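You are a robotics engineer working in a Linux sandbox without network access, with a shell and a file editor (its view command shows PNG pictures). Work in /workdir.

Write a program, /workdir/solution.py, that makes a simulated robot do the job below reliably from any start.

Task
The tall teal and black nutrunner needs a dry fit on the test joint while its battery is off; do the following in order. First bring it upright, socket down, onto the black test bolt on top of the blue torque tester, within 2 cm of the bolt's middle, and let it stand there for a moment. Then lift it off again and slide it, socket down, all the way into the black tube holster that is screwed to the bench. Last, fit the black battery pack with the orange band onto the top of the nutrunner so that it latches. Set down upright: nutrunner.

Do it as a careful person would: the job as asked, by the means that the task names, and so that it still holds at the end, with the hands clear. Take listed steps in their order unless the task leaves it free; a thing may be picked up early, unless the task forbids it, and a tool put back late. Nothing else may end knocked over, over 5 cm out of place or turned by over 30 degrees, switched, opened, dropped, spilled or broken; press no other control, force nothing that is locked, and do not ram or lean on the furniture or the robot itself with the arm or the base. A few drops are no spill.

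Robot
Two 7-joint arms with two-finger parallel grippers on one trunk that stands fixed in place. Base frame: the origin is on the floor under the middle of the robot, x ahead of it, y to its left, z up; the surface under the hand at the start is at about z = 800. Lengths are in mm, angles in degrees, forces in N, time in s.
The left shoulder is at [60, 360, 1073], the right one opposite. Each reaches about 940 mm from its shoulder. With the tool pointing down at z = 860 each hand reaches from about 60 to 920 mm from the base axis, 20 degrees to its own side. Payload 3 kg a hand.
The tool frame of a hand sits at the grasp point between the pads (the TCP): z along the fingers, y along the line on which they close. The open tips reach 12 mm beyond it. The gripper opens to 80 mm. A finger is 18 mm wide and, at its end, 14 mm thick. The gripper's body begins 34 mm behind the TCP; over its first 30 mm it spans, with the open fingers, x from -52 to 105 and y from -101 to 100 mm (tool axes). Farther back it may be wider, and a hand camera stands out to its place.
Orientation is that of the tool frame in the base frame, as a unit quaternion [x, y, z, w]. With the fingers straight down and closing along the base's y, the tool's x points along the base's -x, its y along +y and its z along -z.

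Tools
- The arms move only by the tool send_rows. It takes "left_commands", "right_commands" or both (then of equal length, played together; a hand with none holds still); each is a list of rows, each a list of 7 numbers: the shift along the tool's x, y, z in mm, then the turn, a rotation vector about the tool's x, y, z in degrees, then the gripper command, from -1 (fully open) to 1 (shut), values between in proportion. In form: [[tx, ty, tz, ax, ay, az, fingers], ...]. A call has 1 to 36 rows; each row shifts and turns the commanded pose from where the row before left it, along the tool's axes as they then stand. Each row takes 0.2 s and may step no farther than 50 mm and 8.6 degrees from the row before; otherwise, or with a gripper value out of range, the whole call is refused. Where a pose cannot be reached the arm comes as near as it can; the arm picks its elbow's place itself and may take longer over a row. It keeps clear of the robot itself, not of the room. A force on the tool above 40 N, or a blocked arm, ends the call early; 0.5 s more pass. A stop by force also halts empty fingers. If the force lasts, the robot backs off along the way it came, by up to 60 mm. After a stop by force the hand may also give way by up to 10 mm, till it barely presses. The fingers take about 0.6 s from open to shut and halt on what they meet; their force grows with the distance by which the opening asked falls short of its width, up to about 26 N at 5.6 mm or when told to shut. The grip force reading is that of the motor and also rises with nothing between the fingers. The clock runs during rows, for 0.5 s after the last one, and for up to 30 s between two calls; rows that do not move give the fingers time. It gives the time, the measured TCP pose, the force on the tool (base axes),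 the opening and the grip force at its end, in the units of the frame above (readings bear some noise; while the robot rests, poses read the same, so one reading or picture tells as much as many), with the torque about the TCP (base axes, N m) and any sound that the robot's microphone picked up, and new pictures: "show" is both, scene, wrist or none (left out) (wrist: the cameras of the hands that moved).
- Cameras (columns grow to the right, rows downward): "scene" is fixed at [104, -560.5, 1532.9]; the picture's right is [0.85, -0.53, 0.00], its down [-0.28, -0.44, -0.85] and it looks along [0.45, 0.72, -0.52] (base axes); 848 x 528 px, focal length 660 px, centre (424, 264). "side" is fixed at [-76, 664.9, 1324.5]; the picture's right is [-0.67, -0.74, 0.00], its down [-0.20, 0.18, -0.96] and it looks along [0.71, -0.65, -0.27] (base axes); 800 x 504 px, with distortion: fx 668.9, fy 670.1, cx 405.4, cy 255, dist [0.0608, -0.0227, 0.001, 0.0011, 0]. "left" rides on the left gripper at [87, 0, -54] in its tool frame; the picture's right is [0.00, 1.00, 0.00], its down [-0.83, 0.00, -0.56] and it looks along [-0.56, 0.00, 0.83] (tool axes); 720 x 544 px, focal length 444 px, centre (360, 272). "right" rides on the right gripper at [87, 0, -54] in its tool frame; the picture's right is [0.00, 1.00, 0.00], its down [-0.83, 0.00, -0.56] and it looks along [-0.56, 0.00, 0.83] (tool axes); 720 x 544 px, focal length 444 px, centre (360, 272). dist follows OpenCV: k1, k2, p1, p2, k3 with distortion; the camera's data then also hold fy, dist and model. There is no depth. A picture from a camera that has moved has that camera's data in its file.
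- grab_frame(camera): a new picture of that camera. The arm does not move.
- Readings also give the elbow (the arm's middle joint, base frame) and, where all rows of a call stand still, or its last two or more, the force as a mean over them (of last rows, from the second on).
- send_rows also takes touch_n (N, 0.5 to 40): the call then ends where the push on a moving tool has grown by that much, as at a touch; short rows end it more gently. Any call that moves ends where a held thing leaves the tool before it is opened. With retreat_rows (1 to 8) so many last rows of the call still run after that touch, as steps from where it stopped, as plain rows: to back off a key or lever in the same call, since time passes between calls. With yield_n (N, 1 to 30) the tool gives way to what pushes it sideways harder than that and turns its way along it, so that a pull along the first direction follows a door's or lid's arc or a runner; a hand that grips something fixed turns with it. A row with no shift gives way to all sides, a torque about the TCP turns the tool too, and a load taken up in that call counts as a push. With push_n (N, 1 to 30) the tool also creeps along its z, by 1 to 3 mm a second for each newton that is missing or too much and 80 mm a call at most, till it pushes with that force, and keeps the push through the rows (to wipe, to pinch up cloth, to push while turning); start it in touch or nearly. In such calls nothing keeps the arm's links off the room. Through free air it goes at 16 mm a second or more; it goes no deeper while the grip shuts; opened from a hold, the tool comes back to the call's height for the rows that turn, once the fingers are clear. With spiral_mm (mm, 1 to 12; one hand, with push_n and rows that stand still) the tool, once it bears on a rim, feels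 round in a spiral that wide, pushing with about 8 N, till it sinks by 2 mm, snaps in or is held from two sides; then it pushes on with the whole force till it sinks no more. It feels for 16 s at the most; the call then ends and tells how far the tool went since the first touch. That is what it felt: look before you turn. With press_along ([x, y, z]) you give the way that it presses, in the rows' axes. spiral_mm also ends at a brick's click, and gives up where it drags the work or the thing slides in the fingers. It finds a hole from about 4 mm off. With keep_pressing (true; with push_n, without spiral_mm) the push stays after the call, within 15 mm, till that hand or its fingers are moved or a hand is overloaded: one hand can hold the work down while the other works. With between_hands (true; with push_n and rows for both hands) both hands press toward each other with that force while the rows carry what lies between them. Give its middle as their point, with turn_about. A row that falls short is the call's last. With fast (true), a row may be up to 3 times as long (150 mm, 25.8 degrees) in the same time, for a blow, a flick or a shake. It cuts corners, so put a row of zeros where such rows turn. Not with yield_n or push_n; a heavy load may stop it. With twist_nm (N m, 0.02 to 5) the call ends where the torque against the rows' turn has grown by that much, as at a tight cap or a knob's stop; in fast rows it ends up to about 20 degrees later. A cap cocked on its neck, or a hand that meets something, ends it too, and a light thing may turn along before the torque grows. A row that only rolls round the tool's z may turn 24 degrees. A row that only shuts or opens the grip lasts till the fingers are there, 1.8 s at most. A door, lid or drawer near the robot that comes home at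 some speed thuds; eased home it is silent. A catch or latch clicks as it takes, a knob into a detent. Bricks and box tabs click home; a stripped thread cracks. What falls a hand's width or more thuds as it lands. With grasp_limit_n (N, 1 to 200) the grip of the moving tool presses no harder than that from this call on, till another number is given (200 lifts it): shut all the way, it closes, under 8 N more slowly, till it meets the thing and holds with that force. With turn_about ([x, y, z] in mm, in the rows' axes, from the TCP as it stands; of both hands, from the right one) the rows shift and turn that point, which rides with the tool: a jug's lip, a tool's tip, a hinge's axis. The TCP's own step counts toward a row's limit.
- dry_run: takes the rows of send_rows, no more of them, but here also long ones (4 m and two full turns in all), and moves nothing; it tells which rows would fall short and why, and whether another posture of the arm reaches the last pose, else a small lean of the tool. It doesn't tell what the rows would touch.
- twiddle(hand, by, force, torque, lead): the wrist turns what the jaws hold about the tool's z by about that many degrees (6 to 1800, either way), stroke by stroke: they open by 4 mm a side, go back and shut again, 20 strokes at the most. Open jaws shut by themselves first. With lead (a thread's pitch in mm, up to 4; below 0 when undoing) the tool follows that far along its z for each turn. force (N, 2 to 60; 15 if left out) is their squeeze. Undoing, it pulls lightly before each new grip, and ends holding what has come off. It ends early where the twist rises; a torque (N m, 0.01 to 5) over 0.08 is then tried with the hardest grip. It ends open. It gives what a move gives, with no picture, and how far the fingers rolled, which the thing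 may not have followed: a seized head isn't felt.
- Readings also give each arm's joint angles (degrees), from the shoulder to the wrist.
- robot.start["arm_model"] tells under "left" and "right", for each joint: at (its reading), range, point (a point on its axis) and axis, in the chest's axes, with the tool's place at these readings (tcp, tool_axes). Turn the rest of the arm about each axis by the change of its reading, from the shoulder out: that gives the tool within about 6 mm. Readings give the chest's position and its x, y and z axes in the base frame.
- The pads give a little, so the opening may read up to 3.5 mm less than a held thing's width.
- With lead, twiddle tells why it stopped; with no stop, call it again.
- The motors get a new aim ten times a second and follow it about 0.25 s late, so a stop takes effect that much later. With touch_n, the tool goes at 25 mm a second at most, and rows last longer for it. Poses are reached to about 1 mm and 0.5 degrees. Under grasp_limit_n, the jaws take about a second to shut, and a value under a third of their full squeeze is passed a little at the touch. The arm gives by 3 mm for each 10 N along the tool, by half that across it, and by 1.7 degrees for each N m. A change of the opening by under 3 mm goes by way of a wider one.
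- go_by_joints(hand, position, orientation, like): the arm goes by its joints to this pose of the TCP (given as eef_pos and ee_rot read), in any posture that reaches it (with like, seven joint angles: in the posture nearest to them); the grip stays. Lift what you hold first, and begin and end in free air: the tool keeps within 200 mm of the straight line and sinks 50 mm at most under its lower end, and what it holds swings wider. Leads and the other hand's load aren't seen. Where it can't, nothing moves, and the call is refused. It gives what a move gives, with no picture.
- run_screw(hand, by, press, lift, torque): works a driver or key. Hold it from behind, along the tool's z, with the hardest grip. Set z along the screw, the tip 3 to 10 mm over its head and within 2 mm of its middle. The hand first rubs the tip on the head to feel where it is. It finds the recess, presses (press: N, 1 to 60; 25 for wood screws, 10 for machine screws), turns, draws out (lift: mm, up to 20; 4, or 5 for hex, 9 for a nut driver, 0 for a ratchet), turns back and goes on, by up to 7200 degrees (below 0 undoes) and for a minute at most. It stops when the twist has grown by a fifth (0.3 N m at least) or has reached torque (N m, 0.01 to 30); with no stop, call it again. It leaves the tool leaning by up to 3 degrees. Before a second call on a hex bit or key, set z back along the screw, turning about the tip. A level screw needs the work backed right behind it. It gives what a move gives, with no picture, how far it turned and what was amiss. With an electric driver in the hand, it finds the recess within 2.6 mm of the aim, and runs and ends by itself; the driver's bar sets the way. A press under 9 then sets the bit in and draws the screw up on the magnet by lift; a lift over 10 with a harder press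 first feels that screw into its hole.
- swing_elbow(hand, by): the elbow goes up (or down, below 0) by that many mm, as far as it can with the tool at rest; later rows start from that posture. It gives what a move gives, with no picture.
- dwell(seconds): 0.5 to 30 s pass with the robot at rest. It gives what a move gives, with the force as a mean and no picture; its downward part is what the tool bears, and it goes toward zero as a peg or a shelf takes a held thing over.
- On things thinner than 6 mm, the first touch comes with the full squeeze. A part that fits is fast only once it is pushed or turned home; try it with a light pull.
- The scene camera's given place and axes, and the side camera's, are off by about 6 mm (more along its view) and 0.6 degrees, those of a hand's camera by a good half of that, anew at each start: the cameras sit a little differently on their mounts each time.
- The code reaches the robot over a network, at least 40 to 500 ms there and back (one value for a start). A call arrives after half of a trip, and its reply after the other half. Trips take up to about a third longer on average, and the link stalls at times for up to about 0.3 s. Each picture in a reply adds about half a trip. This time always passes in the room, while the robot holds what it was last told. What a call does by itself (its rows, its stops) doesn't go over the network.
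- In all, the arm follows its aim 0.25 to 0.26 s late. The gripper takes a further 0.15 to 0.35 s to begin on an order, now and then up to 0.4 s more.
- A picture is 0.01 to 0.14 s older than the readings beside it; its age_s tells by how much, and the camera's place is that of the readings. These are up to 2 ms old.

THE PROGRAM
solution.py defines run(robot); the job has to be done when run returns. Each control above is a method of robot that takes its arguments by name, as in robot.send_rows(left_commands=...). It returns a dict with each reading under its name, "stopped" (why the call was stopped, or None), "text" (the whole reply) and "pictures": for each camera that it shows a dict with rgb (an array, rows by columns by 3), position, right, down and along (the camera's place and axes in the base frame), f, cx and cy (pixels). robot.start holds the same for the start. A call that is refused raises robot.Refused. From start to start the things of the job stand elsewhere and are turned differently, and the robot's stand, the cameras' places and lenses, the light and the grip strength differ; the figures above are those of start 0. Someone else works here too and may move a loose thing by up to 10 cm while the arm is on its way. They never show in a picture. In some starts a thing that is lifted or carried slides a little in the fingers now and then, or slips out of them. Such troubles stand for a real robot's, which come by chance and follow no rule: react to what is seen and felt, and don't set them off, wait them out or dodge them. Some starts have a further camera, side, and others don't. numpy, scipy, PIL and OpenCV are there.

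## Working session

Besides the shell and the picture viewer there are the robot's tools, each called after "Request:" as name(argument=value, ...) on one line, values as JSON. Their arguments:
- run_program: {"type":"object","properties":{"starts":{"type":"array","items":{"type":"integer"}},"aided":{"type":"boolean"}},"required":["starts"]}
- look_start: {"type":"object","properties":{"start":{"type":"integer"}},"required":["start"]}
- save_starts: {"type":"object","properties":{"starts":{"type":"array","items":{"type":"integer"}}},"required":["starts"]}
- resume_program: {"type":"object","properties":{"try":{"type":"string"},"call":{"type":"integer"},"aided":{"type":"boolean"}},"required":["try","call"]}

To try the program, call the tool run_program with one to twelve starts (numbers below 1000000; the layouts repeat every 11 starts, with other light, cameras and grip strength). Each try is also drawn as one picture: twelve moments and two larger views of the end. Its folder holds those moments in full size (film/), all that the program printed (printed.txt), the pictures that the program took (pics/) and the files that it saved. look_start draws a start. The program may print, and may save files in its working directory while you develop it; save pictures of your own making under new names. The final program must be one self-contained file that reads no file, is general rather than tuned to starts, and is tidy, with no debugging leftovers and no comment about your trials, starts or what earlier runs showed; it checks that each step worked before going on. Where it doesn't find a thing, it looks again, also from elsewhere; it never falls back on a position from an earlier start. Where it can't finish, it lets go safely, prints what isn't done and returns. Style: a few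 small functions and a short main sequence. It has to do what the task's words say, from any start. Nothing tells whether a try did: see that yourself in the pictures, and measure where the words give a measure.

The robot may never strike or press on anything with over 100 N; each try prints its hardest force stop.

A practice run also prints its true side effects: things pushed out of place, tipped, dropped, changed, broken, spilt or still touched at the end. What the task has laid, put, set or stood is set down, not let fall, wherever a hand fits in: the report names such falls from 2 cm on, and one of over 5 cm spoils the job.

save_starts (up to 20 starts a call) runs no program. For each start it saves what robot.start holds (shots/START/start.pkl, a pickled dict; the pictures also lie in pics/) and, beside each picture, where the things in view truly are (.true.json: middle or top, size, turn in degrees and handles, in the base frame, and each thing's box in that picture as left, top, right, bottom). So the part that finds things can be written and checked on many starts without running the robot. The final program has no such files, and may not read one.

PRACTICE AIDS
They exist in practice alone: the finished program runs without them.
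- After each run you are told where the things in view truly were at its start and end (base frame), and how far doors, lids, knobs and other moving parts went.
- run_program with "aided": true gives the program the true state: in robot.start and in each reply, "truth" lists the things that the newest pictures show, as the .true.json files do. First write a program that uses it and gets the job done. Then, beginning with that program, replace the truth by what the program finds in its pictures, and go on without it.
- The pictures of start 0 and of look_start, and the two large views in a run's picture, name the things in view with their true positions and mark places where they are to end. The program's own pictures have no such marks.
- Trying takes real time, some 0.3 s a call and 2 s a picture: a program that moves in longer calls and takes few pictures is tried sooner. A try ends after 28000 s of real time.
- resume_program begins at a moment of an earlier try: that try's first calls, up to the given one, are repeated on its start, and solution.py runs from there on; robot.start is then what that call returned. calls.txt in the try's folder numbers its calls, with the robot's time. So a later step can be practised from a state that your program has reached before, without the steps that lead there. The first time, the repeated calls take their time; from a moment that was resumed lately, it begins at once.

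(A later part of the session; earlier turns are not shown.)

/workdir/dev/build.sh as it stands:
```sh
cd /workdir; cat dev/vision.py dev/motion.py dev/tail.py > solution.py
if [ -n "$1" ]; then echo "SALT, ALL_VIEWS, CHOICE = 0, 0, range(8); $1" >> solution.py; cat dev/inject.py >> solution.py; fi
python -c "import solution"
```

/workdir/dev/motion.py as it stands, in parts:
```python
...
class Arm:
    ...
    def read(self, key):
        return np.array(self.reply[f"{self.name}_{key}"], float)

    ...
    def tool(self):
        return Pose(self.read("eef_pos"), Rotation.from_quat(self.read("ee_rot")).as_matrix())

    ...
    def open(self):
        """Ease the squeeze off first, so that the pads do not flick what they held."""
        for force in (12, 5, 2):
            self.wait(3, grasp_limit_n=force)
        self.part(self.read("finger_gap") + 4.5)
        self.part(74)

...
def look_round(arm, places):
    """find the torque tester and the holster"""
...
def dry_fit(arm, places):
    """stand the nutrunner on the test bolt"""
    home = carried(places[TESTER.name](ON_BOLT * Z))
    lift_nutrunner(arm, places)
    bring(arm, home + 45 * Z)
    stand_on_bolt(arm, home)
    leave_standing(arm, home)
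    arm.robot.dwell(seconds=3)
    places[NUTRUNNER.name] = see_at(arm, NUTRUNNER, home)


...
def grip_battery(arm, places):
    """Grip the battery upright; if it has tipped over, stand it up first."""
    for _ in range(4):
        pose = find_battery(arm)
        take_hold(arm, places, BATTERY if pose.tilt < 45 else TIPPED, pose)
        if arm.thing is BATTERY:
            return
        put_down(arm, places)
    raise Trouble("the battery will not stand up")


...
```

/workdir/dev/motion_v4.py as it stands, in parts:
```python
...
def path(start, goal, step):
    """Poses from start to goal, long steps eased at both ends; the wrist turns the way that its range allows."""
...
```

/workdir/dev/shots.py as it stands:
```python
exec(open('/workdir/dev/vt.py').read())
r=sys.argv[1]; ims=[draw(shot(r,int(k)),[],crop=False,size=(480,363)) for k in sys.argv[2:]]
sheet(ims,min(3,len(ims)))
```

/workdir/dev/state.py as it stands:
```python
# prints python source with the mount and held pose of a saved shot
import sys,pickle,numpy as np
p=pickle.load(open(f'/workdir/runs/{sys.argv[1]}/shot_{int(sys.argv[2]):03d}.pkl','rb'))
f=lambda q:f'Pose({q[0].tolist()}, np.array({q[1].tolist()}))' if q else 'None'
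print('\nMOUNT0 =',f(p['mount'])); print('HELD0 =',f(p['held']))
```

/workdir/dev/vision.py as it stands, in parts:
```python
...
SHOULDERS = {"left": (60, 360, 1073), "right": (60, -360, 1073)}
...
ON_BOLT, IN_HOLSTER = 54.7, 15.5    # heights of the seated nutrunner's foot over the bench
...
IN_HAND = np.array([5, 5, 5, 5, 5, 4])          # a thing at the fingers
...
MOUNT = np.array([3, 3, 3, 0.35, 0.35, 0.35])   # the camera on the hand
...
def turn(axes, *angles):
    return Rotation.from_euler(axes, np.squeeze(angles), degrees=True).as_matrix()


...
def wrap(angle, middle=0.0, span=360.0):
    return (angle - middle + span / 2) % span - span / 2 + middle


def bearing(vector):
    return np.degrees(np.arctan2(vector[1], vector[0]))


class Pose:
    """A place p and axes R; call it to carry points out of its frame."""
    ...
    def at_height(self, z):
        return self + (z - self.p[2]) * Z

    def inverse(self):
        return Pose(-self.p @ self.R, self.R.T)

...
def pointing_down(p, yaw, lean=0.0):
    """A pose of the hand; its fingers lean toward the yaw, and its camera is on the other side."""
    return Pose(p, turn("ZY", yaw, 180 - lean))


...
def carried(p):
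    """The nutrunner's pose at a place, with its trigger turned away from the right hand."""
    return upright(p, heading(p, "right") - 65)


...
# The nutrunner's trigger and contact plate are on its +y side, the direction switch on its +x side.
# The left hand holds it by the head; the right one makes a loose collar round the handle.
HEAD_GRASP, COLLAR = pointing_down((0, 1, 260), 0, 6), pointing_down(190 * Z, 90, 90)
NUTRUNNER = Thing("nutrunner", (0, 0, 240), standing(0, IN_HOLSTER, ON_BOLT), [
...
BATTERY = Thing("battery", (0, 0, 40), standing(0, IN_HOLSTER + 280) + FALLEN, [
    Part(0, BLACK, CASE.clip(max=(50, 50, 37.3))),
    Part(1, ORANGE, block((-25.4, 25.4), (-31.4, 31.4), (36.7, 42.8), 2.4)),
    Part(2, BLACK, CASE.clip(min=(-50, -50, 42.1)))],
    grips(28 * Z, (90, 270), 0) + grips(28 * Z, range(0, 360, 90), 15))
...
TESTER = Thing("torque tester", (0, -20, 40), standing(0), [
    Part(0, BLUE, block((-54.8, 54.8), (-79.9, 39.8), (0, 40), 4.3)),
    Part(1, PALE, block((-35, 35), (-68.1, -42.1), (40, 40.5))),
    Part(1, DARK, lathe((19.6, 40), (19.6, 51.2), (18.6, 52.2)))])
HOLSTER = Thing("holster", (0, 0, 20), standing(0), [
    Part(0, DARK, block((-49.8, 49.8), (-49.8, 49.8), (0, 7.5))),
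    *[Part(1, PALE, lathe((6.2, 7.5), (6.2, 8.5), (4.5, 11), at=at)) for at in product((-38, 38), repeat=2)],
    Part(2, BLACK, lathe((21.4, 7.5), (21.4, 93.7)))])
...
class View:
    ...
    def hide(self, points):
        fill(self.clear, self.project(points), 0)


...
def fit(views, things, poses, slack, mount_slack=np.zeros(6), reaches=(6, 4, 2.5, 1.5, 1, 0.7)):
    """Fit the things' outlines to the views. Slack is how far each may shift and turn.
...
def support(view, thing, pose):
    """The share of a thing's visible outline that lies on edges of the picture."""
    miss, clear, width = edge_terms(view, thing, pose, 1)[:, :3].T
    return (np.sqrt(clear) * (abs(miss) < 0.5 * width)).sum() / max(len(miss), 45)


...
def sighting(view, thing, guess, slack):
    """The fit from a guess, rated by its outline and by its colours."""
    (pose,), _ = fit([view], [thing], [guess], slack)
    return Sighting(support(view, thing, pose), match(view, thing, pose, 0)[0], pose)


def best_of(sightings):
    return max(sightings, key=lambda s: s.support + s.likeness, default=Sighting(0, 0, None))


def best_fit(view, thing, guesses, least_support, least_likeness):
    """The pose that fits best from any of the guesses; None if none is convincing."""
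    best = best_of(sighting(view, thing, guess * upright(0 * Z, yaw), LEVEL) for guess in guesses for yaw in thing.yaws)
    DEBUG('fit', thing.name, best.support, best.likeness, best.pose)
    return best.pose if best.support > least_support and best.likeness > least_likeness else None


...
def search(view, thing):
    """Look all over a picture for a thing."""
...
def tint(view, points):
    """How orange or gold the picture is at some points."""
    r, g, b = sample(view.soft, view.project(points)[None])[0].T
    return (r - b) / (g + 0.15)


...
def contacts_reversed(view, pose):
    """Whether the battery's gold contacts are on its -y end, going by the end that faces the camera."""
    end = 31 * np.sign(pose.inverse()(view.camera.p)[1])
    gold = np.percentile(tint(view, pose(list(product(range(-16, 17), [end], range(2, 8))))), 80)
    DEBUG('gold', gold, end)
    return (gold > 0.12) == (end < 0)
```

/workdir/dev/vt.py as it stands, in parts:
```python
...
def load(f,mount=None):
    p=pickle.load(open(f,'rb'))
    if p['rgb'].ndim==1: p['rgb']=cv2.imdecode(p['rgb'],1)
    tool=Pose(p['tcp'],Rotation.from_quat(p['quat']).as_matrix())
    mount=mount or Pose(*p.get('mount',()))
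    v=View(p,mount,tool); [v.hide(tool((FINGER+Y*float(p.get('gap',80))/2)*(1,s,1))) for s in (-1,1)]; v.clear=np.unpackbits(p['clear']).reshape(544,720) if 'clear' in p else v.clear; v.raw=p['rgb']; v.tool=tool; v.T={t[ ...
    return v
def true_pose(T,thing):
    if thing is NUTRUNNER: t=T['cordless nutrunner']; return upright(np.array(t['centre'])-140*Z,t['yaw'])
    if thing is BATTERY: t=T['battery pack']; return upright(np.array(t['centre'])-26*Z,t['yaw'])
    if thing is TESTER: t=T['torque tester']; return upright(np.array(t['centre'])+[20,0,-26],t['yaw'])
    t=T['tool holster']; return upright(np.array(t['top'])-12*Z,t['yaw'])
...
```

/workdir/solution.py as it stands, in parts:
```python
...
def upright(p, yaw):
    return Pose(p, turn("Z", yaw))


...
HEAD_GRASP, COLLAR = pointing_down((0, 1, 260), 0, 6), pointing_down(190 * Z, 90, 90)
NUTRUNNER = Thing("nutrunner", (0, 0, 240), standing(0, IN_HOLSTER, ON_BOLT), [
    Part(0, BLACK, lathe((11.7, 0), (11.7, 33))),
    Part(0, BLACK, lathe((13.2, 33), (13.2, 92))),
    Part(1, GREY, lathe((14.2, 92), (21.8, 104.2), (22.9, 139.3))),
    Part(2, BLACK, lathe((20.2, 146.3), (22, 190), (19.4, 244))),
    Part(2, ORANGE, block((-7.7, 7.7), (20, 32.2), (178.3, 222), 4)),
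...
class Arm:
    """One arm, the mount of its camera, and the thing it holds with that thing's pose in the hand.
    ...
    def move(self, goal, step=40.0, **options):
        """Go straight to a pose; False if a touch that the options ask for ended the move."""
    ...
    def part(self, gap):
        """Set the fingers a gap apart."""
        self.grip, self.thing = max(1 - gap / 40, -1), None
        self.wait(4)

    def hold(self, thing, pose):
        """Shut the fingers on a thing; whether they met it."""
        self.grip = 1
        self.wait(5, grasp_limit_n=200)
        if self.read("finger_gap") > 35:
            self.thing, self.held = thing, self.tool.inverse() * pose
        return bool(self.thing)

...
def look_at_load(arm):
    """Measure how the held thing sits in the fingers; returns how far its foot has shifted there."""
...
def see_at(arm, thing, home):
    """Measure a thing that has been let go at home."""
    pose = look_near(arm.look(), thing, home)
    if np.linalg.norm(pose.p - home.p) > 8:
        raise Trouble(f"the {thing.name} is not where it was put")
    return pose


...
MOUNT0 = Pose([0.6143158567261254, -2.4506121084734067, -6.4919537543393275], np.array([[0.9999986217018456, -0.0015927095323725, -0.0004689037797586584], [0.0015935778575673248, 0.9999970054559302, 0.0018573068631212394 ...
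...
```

View /workdir/pics/a.png

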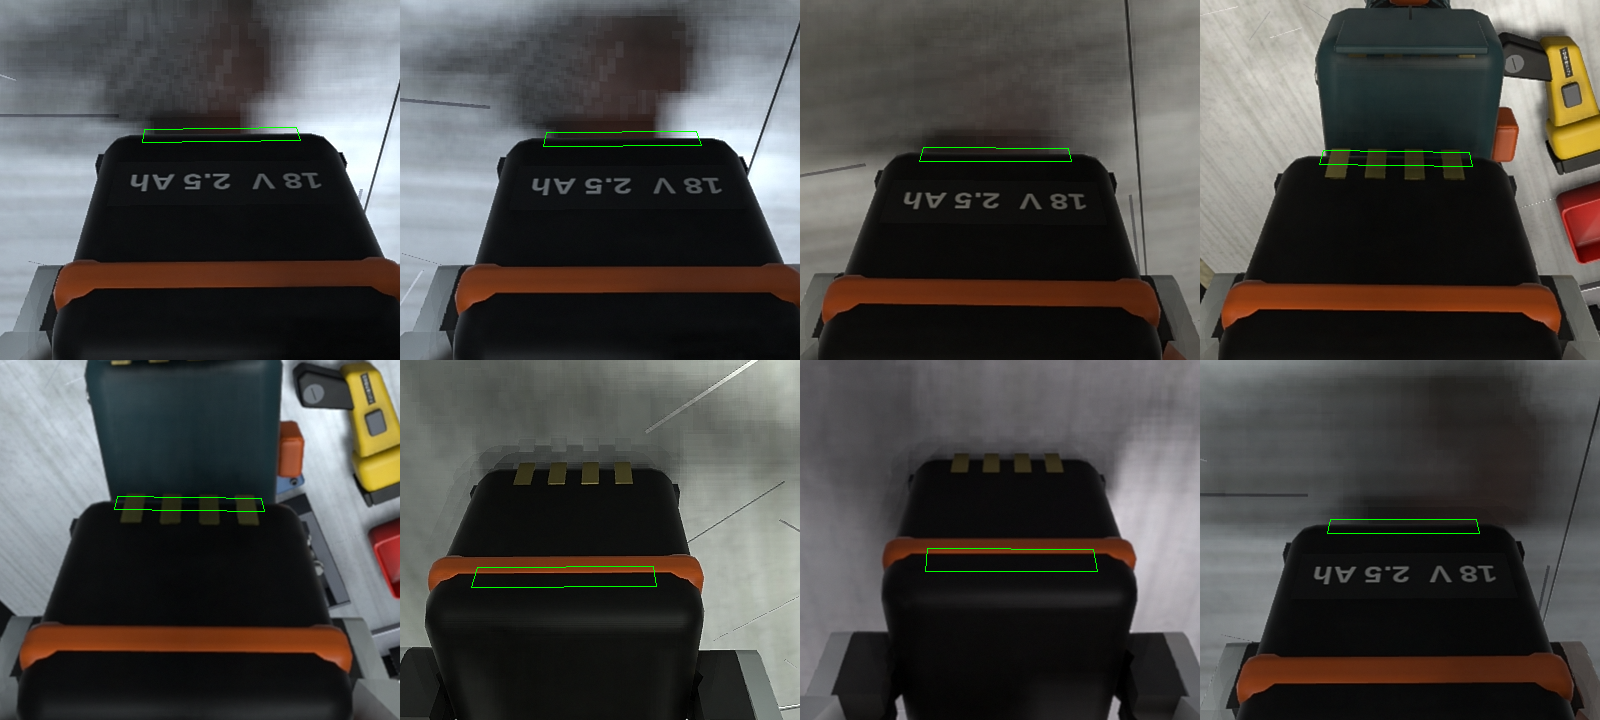

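```bash
cd /workdir; cat > /tmp/g3.py <<'EOF'
exec(open('/workdir/dev/vt.py').read())
out=pickle.load(open('/tmp/gold.pkl','rb'))
res=[]
for r,k,g,e in out:
    v=load(f'/workdir/runs/{r}/shot_{k:03d}.pkl')
    if not v.held or 'battery pack' not in v.T or g>1: continue
    pose=v.tool*v.held
    end=31*np.sign(pose.inverse()(v.camera.p)[1])
    same=abs(wrap(v.T['battery pack']['yaw']-pose.yaw))<90
    gold=(end>0)==same
    row=[gold]
    for zs in (range(2,8),range(6,12),range(7,13),range(8,14),range(7,16)):
        row.append(np.percentile(tint(v,pose(list(product(range(-16,17),[end],zs)))),80))
    res.append(row)
a=np.array(res)
for g in (0,1):
    print(g,(a[:,0]==g).sum()); print(np.percentile(a[a[:,0]==g,1:],[0,2,50,98,100],axis=0).T)
EOF
python /tmp/g3.py
```

```text
0 161
[[-0.01 -0.01  0.02  0.09  0.23]
 [-0.04 -0.02  0.01  0.06  0.08]
 [-0.04 -0.02  0.01  0.06  0.08]
 [-0.04 -0.03  0.02  0.06  0.08]
 [-0.03 -0.02  0.01  0.06  0.08]]
1 69
[[0.02 0.32 0.42 0.45 0.46]
 [0.02 0.33 0.43 0.45 0.46]
 [0.02 0.33 0.42 0.45 0.46]
 [0.02 0.32 0.41 0.44 0.45]
 [0.02 0.31 0.38 0.42 0.43]]
```

```bash
cd /workdir; sed -i 's/    res.append(row)/    res.append(row)\n    if gold and row[2]<0.36: print(r,k,row[2],v.T["battery pack"]["centre"],pose.p)/' /tmp/g3.py; python /tmp/g3.py
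```

```text
065_start128 73 0.024125662 [594.0, 139.0, 850.0] [593.8  139.02 823.  ]
070_start132 42 0.33873594 [711.0, 198.0, 1139.0] [ 710.86  199.07 1112.95]
070_start136 55 0.3574366 [709.0, 258.0, 1139.0] [ 709.14  257.92 1113.37]
070_start145 36 0.32258406 [658.0, 193.0, 1139.0] [ 657.63  193.84 1112.98]
0 161
[[-0.01 -0.01  0.02  0.09  0.23]
 [-0.04 -0.02  0.01  0.06  0.08]
 [-0.04 -0.02  0.01  0.06  0.08]
 [-0.04 -0.03  0.02  0.06  0.08]
 [-0.03 -0.02  0.01  0.06  0.08]]
1 69
[[0.02 0.32 0.42 0.45 0.46]
 [0.02 0.33 0.43 0.45 0.46]
 [0.02 0.33 0.42 0.45 0.46]
 [0.02 0.32 0.41 0.44 0.45]
 [0.02 0.31 0.38 0.42 0.43]]
```

```bash
cd /workdir; grep "LOOK 7[1-4] " runs/065_start128/printed.txt | cut -c1-200; python dev/shots.py 065_start128 72 73
```

```text
   LOOK 71 t 1019.4 achieve/fit_battery/lift_battery/lift_battery/take_hold/reach_for | cor [719.0, 220.0, 956.0] -24.0 1 | bat [595.0, 138.0, 826.0] -23.0 0
   LOOK 72 t 1033.6 achieve/fit_battery/lift_battery/lift_battery/look_at_load | cor [719.0, 220.0, 956.0] -24.0 1 | bat [594.0, 139.0, 850.0] -23.0 0
   LOOK 73 t 1035.0 achieve/fit_battery/lift_battery/lift_battery | cor [719.0, 220.0, 956.0] -24.0 1 | bat [594.0, 139.0, 850.0] -23.0 0
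   LOOK 74 t 1065.9 achieve/fit_battery/lift_battery/lift_battery/find_battery/find_battery/find/lookouts | cor [719.0, 220.0, 956.0] -24.0 1
```

View /workdir/pics/a.png

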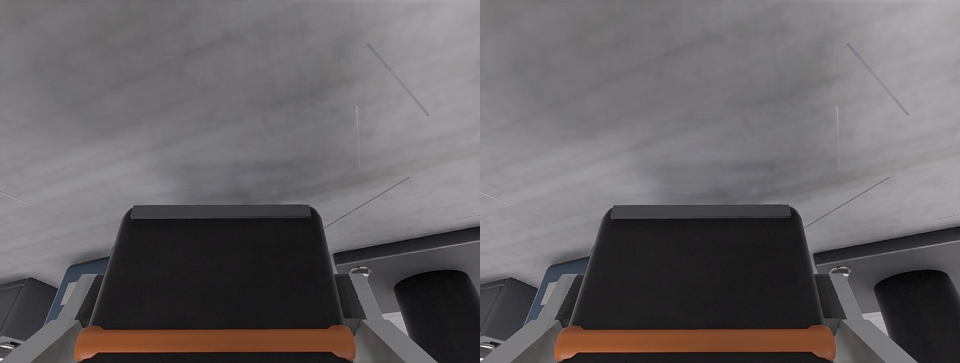

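```bash
cd /workdir; sh dev/build.sh; python dev/state.py 072_start153 16 >> solution.py; cat >> solution.py <<'EOF'
def _run(robot):
    arm, guard = Arm(robot, "left"), Arm(robot, "right"); arm.other, guard.other = guard, arm
    arm.mount = MOUNT0
    home = upright((699.8, 74.8, 855.0), -31.0)
    goal = home * HEAD_GRASP
    for dz in (3, 5, 6, 7, 8, 9, 11):
        arm.move(goal + dz * Z, 6, touch_n=3)
        arm.hold(NUTRUNNER, home)
        look_at_load(arm)
        arm.open()
        see_at(arm, NUTRUNNER, home)
        arm.part(80)
EOF
```

```text
(no output)
```

Request:
resume_program(try="072_start153", call=71, aided=true)

```text
start 153: the program ran to its end; ended at 232 s after 19 calls; force stops 0; side effects: none; picture: runs/076_start153/film.png
truly, at the start (base frame, mm): cordless nutrunner middle [586.0, 94.0, 940.0], turned -107.0 degrees; torque tester middle [680.0, 75.0, 826.0], turned -90.0 degrees; tool holster top [720.0, 220.0, 812.0], turned -90.0 degrees; direction switch middle [572.0, 67.0, 1062.0], slid to 0.0 (shut 0.0, open 12.0); nutrunner trigger middle [612.0, 86.0, 1000.0], slid to -0.0 (shut 0.0, open 6.0); pallet switch middle [675.0, 405.0, 882.0], turned to 0.0 degrees (shut 0.0, open 90.0); emergency stop button middle [770.0, 390.0, 898.0], slid to 0.0 (shut 0.0, open 8.0); slide switch middle [675.0, 495.0, 882.0], turned to 0.0 degrees (shut 0.0, open 90.0)
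truly, at the end (base frame, mm): cordless nutrunner middle [780.0, -72.0, 858.0], turned 36.0 degrees; torque tester middle [680.0, 75.0, 826.0], turned -90.0 degrees; tool holster top [720.0, 220.0, 812.0], turned -90.0 degrees; test bolt middle [700.0, 75.0, 856.0], turned to 0.3 degrees (shut 0.0, open 790.0); scanner trigger middle [815.0, 52.0, 834.0], slid to -0.0 (shut 0.0, open 4.0); flange bolt middle [715.0, -45.0, 826.0], turned 48.0 degrees; flange bolt middle [680.0, -45.0, 826.0], turned -21.0 degrees; flange bolt middle [645.0, -45.0, 826.0], turned -90.0 degrees; barcode scanner middle [803.0, 44.0, 821.0], turned -90.0 degrees; nutrunner trigger middle [812.0, -122.0, 887.0], slid to -0.0 (shut 0.0, open 6.0); left nest clamp middle [705.0, -320.0, 882.0], turned to 0.0 degrees (shut 0.0, open 100.0); flange bolt middle [715.0, -90.0, 826.0], turned 71.0 degrees; flange bolt middle [680.0, -90.0, 826.0], turned 2.0 degrees; flange bolt middle [645.0, -90.0, 826.0], turned -67.0 degrees; bolt tray middle [680.0, -90.0, 818.0], turned -90.0 degrees; seat pan middle [729.0, -560.0, 843.0], turned -90.0 degrees
truly, parts that move: direction switch slides from 0 (shut) to 12 (open) mm: 0 at the start, 0 to 0 on the way, 0 at the end; nutrunner trigger slides from 0 (shut) to 6 (open) mm: -0 at the start, -0 to -0 on the way, -0 at the end; pallet switch turns from 0 (shut) to 90 (open) degrees: 0 at the start, 0 to 0 on the way, 0 at the end; emergency stop button slides from 0 (shut) to 8 (open) mm: 0 at the start, 0 to 0 on the way, 0 at the end; slide switch turns from 0 (shut) to 90 (open) degrees: 0 at the start, 0 to 0 on the way, 0 at the end; left nest clamp turns from 0 (shut) to 100 (open) degrees: 0 at the start, 0 to 0 on the way, 0 at the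 end; scanner trigger slides from 0 (shut) to 4 (open) mm: -0 at the start, -0 to -0 on the way, -0 at the end; test bolt turns from 0 (shut) to 790 (open) degrees: 0.3 at the start, 0.3 to 0.3 on the way, 0.3 at the end
                                                                                                                                                                                                                                                                                                                                                                                                                                                                                                                                                                                                                                                                                                                                                                                                                                                                                                                                                                                                                                                                                                                                                                                                                                                                                                                                                                                                                                                                                                                                                                                                                                                                                                                                                                                                                                                                                                                                                                                                                                                                                                                                                                                                                                                                   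                                                                                                                                                                                                                                                                 CRASH Trouble('the nutrunner is not to be seen at the fingers')
```

```bash
cd /workdir; cut -c1-200 runs/076_start153/printed.txt | grep "hold/\|near\|Trouble" | head -60
```

```text
t 202.3 hold/wait [ 700.8   74.5 1117.6] yaw -31 el 1331 F [-0.2  0.1 -0.1] M [-0.02, 0.01, -0.02] gap 61.9 21.7    
      near 0.89 0 [699.4  74.9 852.7] yaw -30.9 tilt 0.2
      near 0.88 0 [699.4  74.9 852.7] yaw -30.8 tilt 0.2
t 220.7 hold/wait [ 699.3   76.  1119.7] yaw -31 el 1330 F [-0.2 -0.1 -0.2] M [0.01, 0.0, 0.01] gap 62.0 20.7    
      near 0.89 0 [699.8  75.2 852.7] yaw -30.9 tilt 0.2
      near 0.35 249 [633.7  14.9 906.8] yaw -2.2 tilt 19.2
    pose = look_near(arm.look(), thing, home)
  File "solution.py", line 639, in look_near
    raise Trouble(f"the {thing.name} is not to be seen at the fingers")
<run_path>.Trouble: the nutrunner is not to be seen at the fingers
```

```bash
cd /workdir; cut -c1-200 runs/076_start153/printed.txt | head -32; python dev/shots.py 076_start153 0 2 3
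```

```text
t 200.0 move [ 700.8   74.5 1117.6] yaw -31 el 1331 F [ 0.1 -0.2 -0. ] M [0.0, 0.0, 0.01] gap 80.0 0.1    
t 202.3 hold/wait [ 700.8   74.5 1117.6] yaw -31 el 1331 F [-0.2  0.1 -0.1] M [-0.02, 0.01, -0.02] gap 61.9 21.7    
   LOOK 0 t 203.4 look_at_load | cor [700.0, 75.0, 995.0] -31.0 0
      near 0.89 0 [699.4  74.9 852.7] yaw -30.9 tilt 0.2
      held [ 30.   -0.  263.2] 2.30
t 205.1 open/wait [ 700.8   74.5 1117.6] yaw -31 el 1331 F [-0.5 -0.2  0.1] M [0.04, 0.01, 0.0] gap 61.9 12.6    
t 206.6 open/wait [ 700.8   74.5 1117.6] yaw -31 el 1331 F [ 0.1  0.1 -0.3] M [-0.01, 0.0, -0.06] gap 61.9 4.5    
t 208.1 open/wait [ 700.8   74.5 1117.6] yaw -31 el 1331 F [-0.2  0.1  0.2] M [0.01, 0.01, 0.02] gap 61.9 2.2    
t 210.2 open/part/wait [ 700.8   74.5 1117.6] yaw -31 el 1331 F [ 0.  -0.1  0.2] M [0.01, -0.03, 0.02] gap 66.1 0.1    
t 212.1 open/part/wait [ 700.8   74.5 1117.6] yaw -31 el 1331 F [ 0.   0.  -0.1] M [0.01, -0.01, 0.04] gap 74.0 0.0    
   LOOK 1 t 213.3 see_at | cor [700.0, 75.0, 995.0] -31.0 0
      near 0.88 0 [699.4  74.9 852.7] yaw -30.8 tilt 0.2
t 215.7 part/wait [ 700.8   74.5 1117.6] yaw -31 el 1331 F [ 0.   0.  -0.2] M [-0.01, -0.03, -0.03] gap 80.0 0.0    
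t 218.4 move [ 699.3   76.1 1119.8] yaw -31 el 1330 F [-0.  -0.1  0.2] M [0.0, 0.02, -0.03] gap 80.0 0.1    
t 220.7 hold/wait [ 699.3   76.  1119.7] yaw -31 el 1330 F [-0.2 -0.1 -0.2] M [0.01, 0.0, 0.01] gap 62.0 20.7    
   LOOK 2 t 221.8 look_at_load | cor [700.0, 75.0, 995.0] -31.0 0
      near 0.89 0 [699.8  75.2 852.7] yaw -30.9 tilt 0.2
      held [ 26.2  -0.7 265.7] 2.31
t 223.6 open/wait [ 699.3   76.  1119.7] yaw -31 el 1330 F [ 0.  -0.  -0.1] M [-0.02, -0.01, -0.04] gap 62.1 12.6    
t 225.1 open/wait [ 699.3   76.  1119.7] yaw -31 el 1330 F [-0.2 -0.1  0. ] M [-0.02, 0.02, 0.0] gap 62.1 4.0    
t 226.6 open/wait [ 699.3   76.  1119.7] yaw -31 el 1330 F [-0.2  0.1  0.1] M [-0.01, -0.02, -0.01] gap 62.1 2.3    
t 228.7 open/part/wait [ 699.3   76.  1119.7] yaw -31 el 1330 F [-0.1  0.1 -0.1] M [0.01, 0.0, -0.01] gap 67.0 0.0    
t 230.6 open/part/wait [ 699.3   76.  1119.7] yaw -31 el 1330 F [-0.  -0.1 -0.1] M [0.03, -0.01, 0.01] gap 74.2 0.0    
   LOOK 3 t 231.7 see_at | cor [780.0, -72.0, 858.0] 36.0 88
      near 0.35 249 [633.7  14.9 906.8] yaw -2.2 tilt 19.2
Traceback (most recent call last):
  File "solution.py", line 1016, in run
    try: _run(robot)
         ~~~~^^^^^^^
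  File "solution.py", line 1032, in _run
    see_at(arm, NUTRUNNER, home)
    ~~~~~~^^^^^^^^^^^^^^^^^^^^^^
```

View /workdir/pics/a.png

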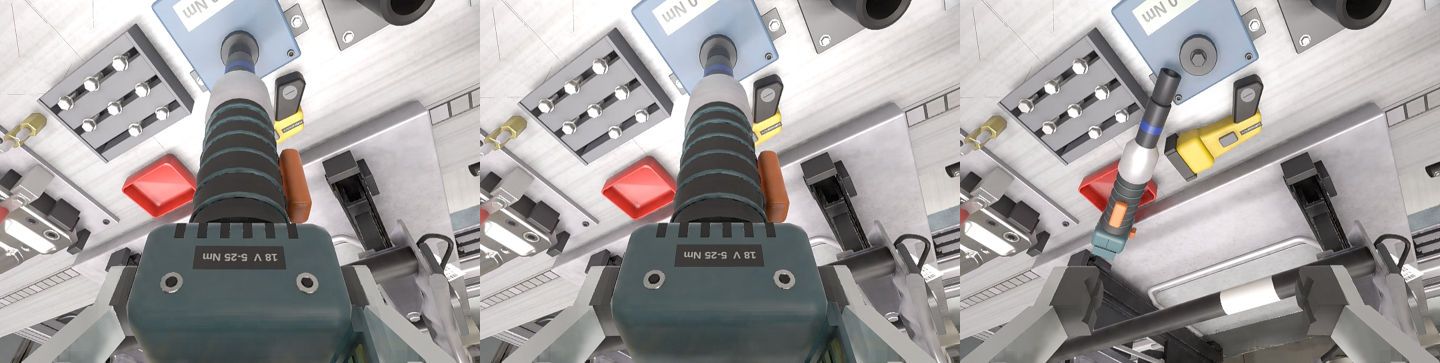

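```bash
cd /workdir; cat > /tmp/h2.py <<'EOF'
import re,glob,numpy as np,collections
T=[];H=[];N=[];zs=collections.Counter()
for f in sorted(glob.glob('runs/0[3-7]*/printed.txt')):
    first=True
    for l in open(f):
        m=re.search(r'cal (torque tester|holster) \[([^\]]*)\]',l)
        if m: (T if 't'==m.group(1)[0] else H).append(float(m.group(2).split()[2]))
        m=re.search(r'fit nutrunner (\S+) (\S+) \[([^\]]*)\]',l)
        if m and first and float(m.group(1))>.6:
            first=False; N.append(float(m.group(3).split()[2]))
        m=re.search(r'LOOK 0 .*look_round.*cor \[[^,]*,[^,]*, (\S+)\]',l)
        if m: zs[m.group(1)]+=1
for a in T,H,[n for n in N if n<805]: print(len(a),np.percentile(a,[0,5,25,50,75,95,100]).round(1))
print(zs)
EOF
python /tmp/h2.py; cat dev/cal_test.py; nproc
```

```text
162 [798.1 798.9 799.6 800.1 800.4 801.2 802.5]
162 [798.4 799.1 799.8 800.2 800.7 801.5 802.9]
163 [795.  797.  799.3 799.9 800.2 802.  804.1]
Counter({'940.0': 163})
import cv2,numpy as np,pickle,itertools,time,sys
from scipy.spatial.transform import Rotation as Rot
from scipy.optimize import least_squares
np.set_printoptions(precision=3,suppress=True,linewidth=160)
def L(t,r='003'): return pickle.load(open(f'runs/{r}_start0/shot_{t}.pkl','rb'))
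import glob
F=sorted(glob.glob('runs/014_start3/shot_*'))
P=[pickle.load(open(f,'rb')) for f in F[:12]]
for p in P:
    R=Rot.from_quat(p['quat']); C=np.stack([p['right'],p['down'],p['along']],1)
    print(R.inv().apply(p['position']-p['tcp']), (R.inv()*Rot.from_matrix(C)).as_euler('ZXY',degrees=True))
    p['C']=Rot.from_matrix(C).as_matrix()
sift=cv2.SIFT_create(3000,contrastThreshold=0.02,enable_precise_upscale=True)
for p in P:
    m=np.full((544,720),255,np.uint8); m[380:,:210]=0; m[380:,510:]=0
    k,d=sift.detectAndCompute(cv2.cvtColor(p['rgb'],cv2.COLOR_RGB2GRAY),m)
    p['k']=np.array([x.pt for x in k]); p['d']=d
def rays(p,uv,x):
    f=p['f']*(1+(x[6]/100 if len(x)>6 else 0))
    n=(uv+.5-[p['cx'],p['cy']]-(x[8:10] if len(x)>8 else 0))/f
    if len(x)>7: n=n*(1+x[7]/100*(n**2).sum(1,keepdims=True))
    d=np.c_[n,np.ones(len(n))]; d/=np.linalg.norm(d,axis=1,keepdims=True)
    return p['position']+p['C']@x[:3], Rot.from_rotvec(x[3:6],degrees=True).apply(d)@p['C'].T
def epi(a,b,ua,ub,x):
    oa,da=rays(a,ua,x); ob,db=rays(b,ub,x); t=ob-oa
    na,nb=np.cross(t,da),np.cross(t,db)
    return 444*(na*db).sum(1)/np.sqrt((na**2).sum(1)+(nb**2).sum(1))
def calib(P,n=6):
    M=[]
    for a,b in itertools.combinations(P,2):
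        ms=[m for m,k in cv2.BFMatcher().knnMatch(a['d'],b['d'],k=2) if m.distance<.75*k.distance]
        ua=a['k'][[m.queryIdx for m in ms]]; ub=b['k'][[m.trainIdx for m in ms]]
        ok=abs(epi(a,b,ua,ub,np.zeros(6)))<15
        if ok.sum()>10: M.append((a,b,ua[ok],ub[ok]))
    x=np.zeros(n)
    for sc in (3,.4):
        r=least_squares(lambda x:np.concatenate([epi(*m,x) for m in M]),x,loss='cauchy',f_scale=sc); x=r.x
    print(x,np.median(abs(r.fun)),len(r.fun),[round(float(np.median(epi(*m,x))),2) for m in M][:12])
calib(P[:4]);calib(P[:4],10);calib(P[:5]);calib(P[:7]);calib(P[:7],10);calib(P[1:4]);calib(P[:3]);calib([P[0],P[2],P[4],P[9]])
2
```

```bash
cd /workdir; cat > dev/zt.py <<'EOF'
exec(open('/workdir/dev/vt.py').read())
import re,os
from multiprocessing import Pool
builtins.VERB=False; cv2.setNumThreads(1)
def one(d):
    global LEVEL
    txt=open(d+'/printed.txt').read()
    looks=[(int(m.group(1)),m.group(2)) for m in re.finditer(r'LOOK (\d+) t \S+ (\S+)',txt)]
    cal={m.group(1):upright([float(x) for x in m.group(2).split()],float(m.group(3))) for m in re.finditer(r'cal (torque tester|holster) \[([^\]]*)\] yaw (\S+)',txt)}
    if len(cal)<2 or txt.count('cal holster')>1: return None
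    res=[]
    for zs in (1,0.25,0.05):
        LEVEL=np.array([20,20,zs,.01,.01,20])
        views=[load(f'{d}/shot_{k:03d}.pkl',Pose()) for k,w in looks if 'look_round' in w]
        T={}
        for v in views: T|=v.T
        n=true_pose(T,NUTRUNNER)
        for view,part in product(views,NUTRUNNER.parts): view.hide(n(part.points*(1.15,1.15,1)))
        fx=[TESTER,HOLSTER]
        poses,mount=fit(views,fx,[cal[t.name].at_height(800) for t in fx],LEVEL,MOUNT)
        r=dict(tester=poses[0].p-true_pose(T,TESTER).p,holster=poses[1].p-true_pose(T,HOLSTER).p,sup=[np.median([support(v,t,p) for v in views]) for t,p in zip(fx,poses)])
        for key,pat,th in (('bench','dry_fit/lift_nutrunner/take_hold',NUTRUNNER),('bolt','holster/lift_nutrunner/take_hold',NUTRUNNER),('bat','battery/take_hold',BATTERY)):
            ks=[k for k,w in looks if pat in w][:3 if th is BATTERY else 2]
            if not ks: continue
            v=load(f'{d}/shot_{ks[-1]:03d}.pkl',mount)
            try: t=true_pose(v.T,th)
            except KeyError: continue
            s=sighting(v,th,t+(1,1,0),LEVEL)
            if s.support>.5: r[key]=np.r_[(s.pose.p-t.p)@turn('Z',v.tool.yaw),s.support]
        ks=[k for k,w in looks if 'stands_free' in w]
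        if ks:
            v=load(f'{d}/shot_{ks[-1]:03d}.pkl',mount); t=true_pose(v.T,NUTRUNNER)
            s=sighting(v,NUTRUNNER,t,IN_HAND); r['near']=np.r_[s.pose.p-poses[0](ON_BOLT*Z),s.pose.tilt]
        res.append(r)
    return res
D=[d for d in sorted(glob.glob('/workdir/runs/0[4-7]*')) if os.path.exists(d+'/shot_010.pkl')]
D=list({d.split('start')[1]:d for d in D}.values()); print(len(D))
R=[r for r in Pool(2).map(one,D) if r]
for key in ('tester','holster','sup','bench','bolt','bat','near'):
    for i,zs in enumerate((1,.25,.05)):
        a=np.array([r[i][key] for r in R if key in r[i]])
        print(key,zs,len(a),'mean',a.mean(0),'sd',a.std(0),'min',a.min(0),'max',a.max(0))
EOF
time OMP_NUM_THREADS=1 OPENBLAS_NUM_THREADS=1 python dev/zt.py
```

```text
125
tester 1 123 mean [ 0.06 -0.05 -0.1 ] sd [0.37 0.43 0.31] min [-0.85 -1.31 -0.94] max [1.01 1.12 0.72]
tester 0.25 123 mean [ 0.06 -0.05 -0.05] sd [0.37 0.43 0.05] min [-0.88 -1.31 -0.16] max [1.   1.13 0.06]
tester 0.05 123 mean [ 0.05 -0.06 -0.  ] sd [0.38 0.43 0.  ] min [-0.89 -1.31 -0.01] max [1.   1.14 0.  ]
holster 1 123 mean [-0.07 -0.02  0.17] sd [0.37 0.4  0.3 ] min [-1.05 -1.05 -0.48] max [0.78 1.03 0.99]
holster 0.25 123 mean [-0.06 -0.01  0.05] sd [0.37 0.41 0.05] min [-1.04 -1.07 -0.06] max [0.79 1.01 0.19]
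holster 0.05 123 mean [-0.05 -0.01  0.  ] sd [0.37 0.41 0.  ] min [-1.03 -1.07 -0.  ] max [0.79 1.01 0.01]
sup 1 123 mean [0.93 1.  ] sd [0.02 0.  ] min [0.86 0.97] max [0.97 1.  ]
sup 0.25 123 mean [0.93 1.  ] sd [0.02 0.  ] min [0.87 0.97] max [0.97 1.  ]
sup 0.05 123 mean [0.93 1.  ] sd [0.02 0.  ] min [0.87 0.97] max [0.97 1.  ]
bench 1 110 mean [-0.05  0.19 -0.17  0.84] sd [0.3  0.3  0.54 0.04] min [-0.7  -0.76 -1.54  0.69] max [0.91 0.89 1.13 0.91]
bench 0.25 110 mean [-0.09  0.23 -0.1   0.83] sd [0.31 0.3  0.25 0.04] min [-0.61 -0.74 -0.79  0.68] max [1.   0.91 0.52 0.91]
bench 0.05 110 mean [-0.14  0.23 -0.01  0.82] sd [0.35 0.31 0.01 0.05] min [-0.72 -0.76 -0.03  0.67] max [1.14 0.91 0.02 0.89]
bolt 1 109 mean [-0.08  0.17 -0.45  0.82] sd [0.49 0.55 0.52 0.03] min [-1.01 -1.27 -1.79  0.7 ] max [1.21 1.43 0.72 0.88]
bolt 0.25 109 mean [-0.19  0.18 -0.26  0.81] sd [0.5  0.56 0.22 0.03] min [-1.17 -1.34 -0.72  0.67] max [1.18 1.49 0.23 0.88]
bolt 0.05 109 mean [-0.3   0.16 -0.01  0.77] sd [0.53 0.57 0.01 0.05] min [-1.42 -1.44 -0.03  0.64] max [1.21 1.55 0.01 0.87]
bat 1 108 mean [ 0.08  0.01 -0.71  0.97] sd [0.39 0.39 0.48 0.01] min [-0.7  -1.11 -1.97  0.95] max [1.26 0.78 0.52 0.98]
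bat 0.25 108 mean [-0.11  0.06 -0.34  0.97] sd [0.42 0.4  0.13 0.01] min [-0.93 -1.19 -0.54  0.95] max [1.14 0.91 0.01 0.99]
bat 0.05 108 mean [-0.24  0.08 -0.02  0.95] sd [0.44 0.41 0.   0.04] min [-1.13 -1.23 -0.02  0.82] max [1.06 0.98 0.   0.98]
near 1 122 mean [-0.04  0.13 -0.28  0.21] sd [0.71 0.74 0.36 0.18] min [-1.37 -0.96 -1.33  0.03] max [2.39 6.71 0.71 1.99]
near 0.25 122 mean [-0.08  0.14 -0.34  0.21] sd [0.68 0.76 0.37 0.18] min [-1.36 -0.94 -1.36  0.03] max [2.39 6.83 0.69 1.99]
near 0.05 122 mean [-0.05  0.08 -0.36  0.2 ] sd [0.72 0.45 0.38 0.08] min [-1.37 -0.92 -1.35  0.03] max [2.36 1.11 0.68 0.42]
real	1m20.378s
user	2m35.425s
sys	0m1.302s
```

```bash
cd /workdir; cp dev/vision.py dev/vision_v10.py; cp dev/motion.py dev/motion_v10.py; cat > /tmp/e.py <<'EOF'
import sys; sys.path.insert(0,'/workdir/dev'); from ed import *
sub(V,'''    """The pose that fits best from any of the guesses; None if none is convincing."""
    best = best_of(sighting(view, thing, guess * upright(0 * Z, yaw), LEVEL) for guess in guesses for yaw in thing.yaws)
''','''    """The pose that fits best from any of the guesses, at that guess's height; None if none is convincing."""
    heights = {sighting(view, thing, guess * upright(0 * Z, yaw), LEVEL): guess.p[2]
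               for guess, yaw in product(guesses, thing.yaws)}
    best = best_of(heights)
''',
'''    return best.pose if best.support > least_support and best.likeness > least_likeness else None
''','''    convincing = best.support > least_support and best.likeness > least_likeness
    return best.pose.at_height(heights[best]) if convincing else None
''',
'''# The left hand holds it by the head; the right one makes a loose collar round the handle.
HEAD_GRASP, COLLAR = pointing_down((0, 1, 260), 0, 6)''',
'''# The left hand holds it by the head, at the height that leaves the plate room between a pad and the gripper's body.
# The right hand makes a loose collar round the handle.
HEAD_GRASP, COLLAR = pointing_down((0, 1, 261), 0, 6)''',
'range(2, 8))))), 80)','range(6, 12))))), 80)','gold > 0.12','gold > 0.2')
sub(M,'''    arm.robot.dwell(seconds=3)
    places[NUTRUNNER.name] = see_at(arm, NUTRUNNER, home)
''','''    arm.robot.dwell(seconds=3)
    places[NUTRUNNER.name] = see_at(arm, NUTRUNNER, home).at_height(home.p[2])
''',
'''    """Grip the battery upright; if it has tipped over, stand it up first."""''',
'''    """Grip the battery upright by its sides; where that cannot be done, stand it in the open first."""''',
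'''        if arm.thing is BATTERY:
            return
''','''        if arm.thing is BATTERY and abs(arm.held.R[1, 0]) > 0.7:
            return
''')
EOF
python /tmp/e.py; sh dev/build.sh; cat > /tmp/k.py <<'EOF'
exec(open('/workdir/dev/vt.py').read())
def margin(hand):
    shoulder = hand.inverse()(SHOULDERS['left'])
    return 708-np.linalg.norm(hand(turn("Z", bearing(shoulder)) @ (88, 0, -207)) - SHOULDERS['left'])
for s in ((0,0),(50,0),(50,50),(0,-50),(-50,0),(0,50)):
    b=carried((700+s[0],75+s[1],854.7)); h=carried((720+s[0],220+s[1],815.5))
    print(s,[round(margin(p*HEAD_GRASP),1) for p in (b+45*Z,b+12*Z,h*Pose((0,-50,92)),h+88*Z)], round(margin((b*HEAD_GRASP).at_height(1170)),1))
EOF
python /tmp/k.py
```

```text
(0, 0) [np.float64(51.5), np.float64(65.1), np.float64(78.5), np.float64(72.6)] 47.4
(50, 0) [np.float64(9.5), np.float64(22.3), np.float64(36.9), np.float64(28.3)] 5.7
(50, 50) [np.float64(25.5), np.float64(38.6), np.float64(45.1), np.float64(35.3)] 21.6
(0, -50) [np.float64(31.8), np.float64(45.0), np.float64(66.7), np.float64(61.9)] 27.8
(-50, 0) [np.float64(92.2), np.float64(106.8), np.float64(119.0), np.float64(116.0)] 87.9
(0, 50) [np.float64(68.3), np.float64(82.3), np.float64(87.4), np.float64(80.0)] 64.1
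```

Request:
run_program(starts=[153,151,157,158,159,160,161,163,165,166,167,94], aided=true)

```text
start 153: the program ran to its end; ended at 632 s after 214 calls; force stops 0; side effects: none; picture: runs/077_start153/film.png
truly, at the start (base frame, mm): cordless nutrunner middle [586.0, 94.0, 940.0], turned -107.0 degrees; torque tester middle [680.0, 75.0, 826.0], turned -90.0 degrees; tool holster top [720.0, 220.0, 812.0], turned -90.0 degrees; direction switch middle [572.0, 67.0, 1062.0], slid to 0.0 (shut 0.0, open 12.0); nutrunner trigger middle [612.0, 86.0, 1000.0], slid to -0.0 (shut 0.0, open 6.0); pallet switch middle [675.0, 405.0, 882.0], turned to 0.0 degrees (shut 0.0, open 90.0); emergency stop button middle [770.0, 390.0, 898.0], slid to 0.0 (shut 0.0, open 8.0); slide switch middle [675.0, 495.0, 882.0], turned to 0.0 degrees (shut 0.0, open 90.0)
truly, at the end (base frame, mm): cordless nutrunner middle [721.0, 221.0, 955.0], turned -24.0 degrees; torque tester middle [680.0, 75.0, 826.0], turned -90.0 degrees; tool holster top [720.0, 220.0, 812.0], turned -90.0 degrees; battery pack middle [721.0, 224.0, 1121.0], turned -24.0 degrees; direction switch middle [746.0, 206.0, 1077.0], slid to 0.0 (shut 0.0, open 12.0); nutrunner trigger middle [732.0, 247.0, 1015.0], slid to -0.0 (shut 0.0, open 6.0); left nest clamp middle [705.0, -320.0, 882.0], turned to 0.0 degrees (shut 0.0, open 100.0); seat pan middle [729.0, -560.0, 843.0], turned -90.0 degrees; alignment pin middle [645.0, -250.0, 827.0], turned -70.0 degrees; pallet switch middle [675.0, 405.0, 882.0], turned to 0.0 degrees (shut 0.0, open 90.0); alignment pin middle [645.0, -215.0, 827.0], turned -90.0 degrees; emergency stop button middle [770.0, 390.0, 898.0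], slid to 0.0 (shut 0.0, open 8.0); test bolt middle [700.0, 75.0, 856.0], turned to 0.0 degrees (shut 0.0, open 790.0); right nest clamp middle [705.0, -801.0, 882.0], turned to 0.0 degrees (shut 0.0, open 100.0)
truly, parts that move: direction switch slides from 0 (shut) to 12 (open) mm: 0 at the start, 0 to 0 on the way, 0 at the end; nutrunner trigger slides from 0 (shut) to 6 (open) mm: -0 at the start, -0 to -0 on the way, -0 at the end; pallet switch turns from 0 (shut) to 90 (open) degrees: 0 at the start, 0 to 0 on the way, 0 at the end; emergency stop button slides from 0 (shut) to 8 (open) mm: 0 at the start, 0 to 0 on the way, 0 at the end; slide switch turns from 0 (shut) to 90 (open) degrees: 0 at the start, 0 to 0 on the way, 0 at the end; left nest clamp turns from 0 (shut) to 100 (open) degrees: 0 at the start, 0 to 0 on the way, 0 at the end; right nest clamp turns from 0 (shut) to 100 (open) degrees: 0 at the start, 0 to 0 on the way, 0 at the end; test bolt turns from 0 (shut) to 790 (open) degrees: 0 at the start, 0 to 0 on the way, 0 at the end
                                                                                                                                                                                                                                                                                                                                                                                                                                                                                                                                                                                                                                                                                                                                                                                                                                                                                                                                                                                                                                                                                                                                                                                                                                                                                                                                                                  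                                                                                                                                                                                                                                                                                                                                                                                                                                                                                                                                                                                                                                                                                                                                                                                                                                                                                                                                                                                                                                                                                                                                                                                                                         RETURNED

start 151: the program ran to its end; ended at 709 s after 264 calls; force stops 1, the hardest at 40 N; side effects: none; picture: runs/077_start151/film.png
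truly, at the start (base frame, mm): cordless nutrunner middle [450.0, -23.0, 940.0], turned 119.0 degrees; torque tester middle [680.0, 75.0, 826.0], turned -90.0 degrees; tool holster top [720.0, 220.0, 812.0], turned -90.0 degrees; nutrunner trigger middle [426.0, -36.0, 1000.0], slid to -0.0 (shut 0.0, open 6.0)
truly, at the end (base frame, mm): cordless nutrunner middle [721.0, 221.0, 955.0], turned -24.0 degrees; torque tester middle [680.0, 75.0, 826.0], turned -90.0 degrees; tool holster top [720.0, 220.0, 812.0], turned -90.0 degrees; battery pack middle [722.0, 223.0, 1121.0], turned -23.0 degrees; direction switch middle [746.0, 206.0, 1077.0], slid to 0.5 (shut 0.0, open 12.0); nutrunner trigger middle [732.0, 247.0, 1014.0], slid to -0.0 (shut 0.0, open 6.0); left nest clamp middle [705.0, -319.0, 882.0], turned to 0.0 degrees (shut 0.0, open 100.0); seat pan middle [729.0, -560.0, 843.0], turned -90.0 degrees; alignment pin middle [645.0, -250.0, 827.0], turned -70.0 degrees; pallet switch middle [675.0, 405.0, 882.0], turned to 0.0 degrees (shut 0.0, open 90.0); alignment pin middle [645.0, -215.0, 827.0], turned -90.0 degrees; emergency stop button middle [770.0, 390.0, 898.0], slid to 0.0 (shut 0.0, open 8.0); test bolt middle [700.0, 75.0, 856.0], turned to 0.0 degrees (shut 0.0, open 790.0)
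truly, parts that move: nutrunner trigger slides from 0 (shut) to 6 (open) mm: -0 at the start, -0 to -0 on the way, -0 at the end; left nest clamp turns from 0 (shut) to 100 (open) degrees: 0 at the start, 0 to 0 on the way, 0 at the end; direction switch slides from 0 (shut) to 12 (open) mm: 0 at the start, 0 to 0.5 on the way, 0.5 at the end; test bolt turns from 0 (shut) to 790 (open) degrees: 0 at the start, 0 to 0 on the way, 0 at the end; pallet switch turns from 0 (shut) to 90 (open) degrees: 0 at the start, 0 to 0 on the way, 0 at the end; emergency stop button slides from 0 (shut) to 8 (open) mm: 0 at the start, 0 to 0 on the way, 0 at the end; scanner trigger slides from 0 (shut) to 4 (open) mm: -0 at the start, -0 to -0 on the way, -0 at the end; slide switch turns from 0 (shut) to 90 (open) degrees: 0 at the start, 0 to 0 on the way, 0 at the end
                                                                                                                                                                                                                                                                                                                                                                                                                                                                                                                                                                                                                                                                                                                                                                                                                                                                                                                                                                                                                                                                                                                                                                                                                                                                                                                                                                                                                                                                                                                                                                                        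                                                                                                                                                                                                                                                                                                                                                                                                                                                                                                                                                                                                                                                                                                                                                                                                                                                                                                                                                                                                   RETURNED

start 157: the program ran to its end; ended at 405 s after 152 calls; force stops 0; side effects: none; picture: runs/077_start157/film.png
truly, at the start (base frame, mm): cordless nutrunner middle [489.0, 30.0, 940.0], turned 113.0 degrees; torque tester middle [730.0, 75.0, 826.0], turned -90.0 degrees; tool holster top [770.0, 220.0, 812.0], turned -90.0 degrees; direction switch middle [483.0, 59.0, 1062.0], slid to 0.0 (shut 0.0, open 12.0); nutrunner trigger middle [464.0, 19.0, 1000.0], slid to -0.0 (shut 0.0, open 6.0); pallet switch middle [725.0, 405.0, 882.0], turned to 0.0 degrees (shut 0.0, open 90.0)
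truly, at the end (base frame, mm): cordless nutrunner middle [769.0, 221.0, 955.0], turned -28.0 degrees; torque tester middle [730.0, 75.0, 826.0], turned -90.0 degrees; tool holster top [770.0, 220.0, 812.0], turned -90.0 degrees; battery pack middle [768.0, 223.0, 1121.0], turned -27.0 degrees; direction switch middle [792.0, 203.0, 1077.0], slid to 0.0 (shut 0.0, open 12.0); nutrunner trigger middle [782.0, 246.0, 1014.0], slid to -0.0 (shut 0.0, open 6.0); left nest clamp middle [755.0, -319.0, 882.0], turned to 0.0 degrees (shut 0.0, open 100.0); seat pan middle [779.0, -560.0, 843.0], turned -90.0 degrees; pallet switch middle [725.0, 405.0, 882.0], turned to 0.0 degrees (shut 0.0, open 90.0); alignment pin middle [695.0, -250.0, 827.0], turned -70.0 degrees; test bolt middle [750.0, 75.0, 856.0], turned to 0.0 degrees (shut 0.0, open 790.0); emergency stop button middle [820.0, 390.0, 898.0], slid to 0.0 (shut 0.0, open 8.0); alignment pin middle [695.0, -215.0, 827.0], turned -90.0 degrees
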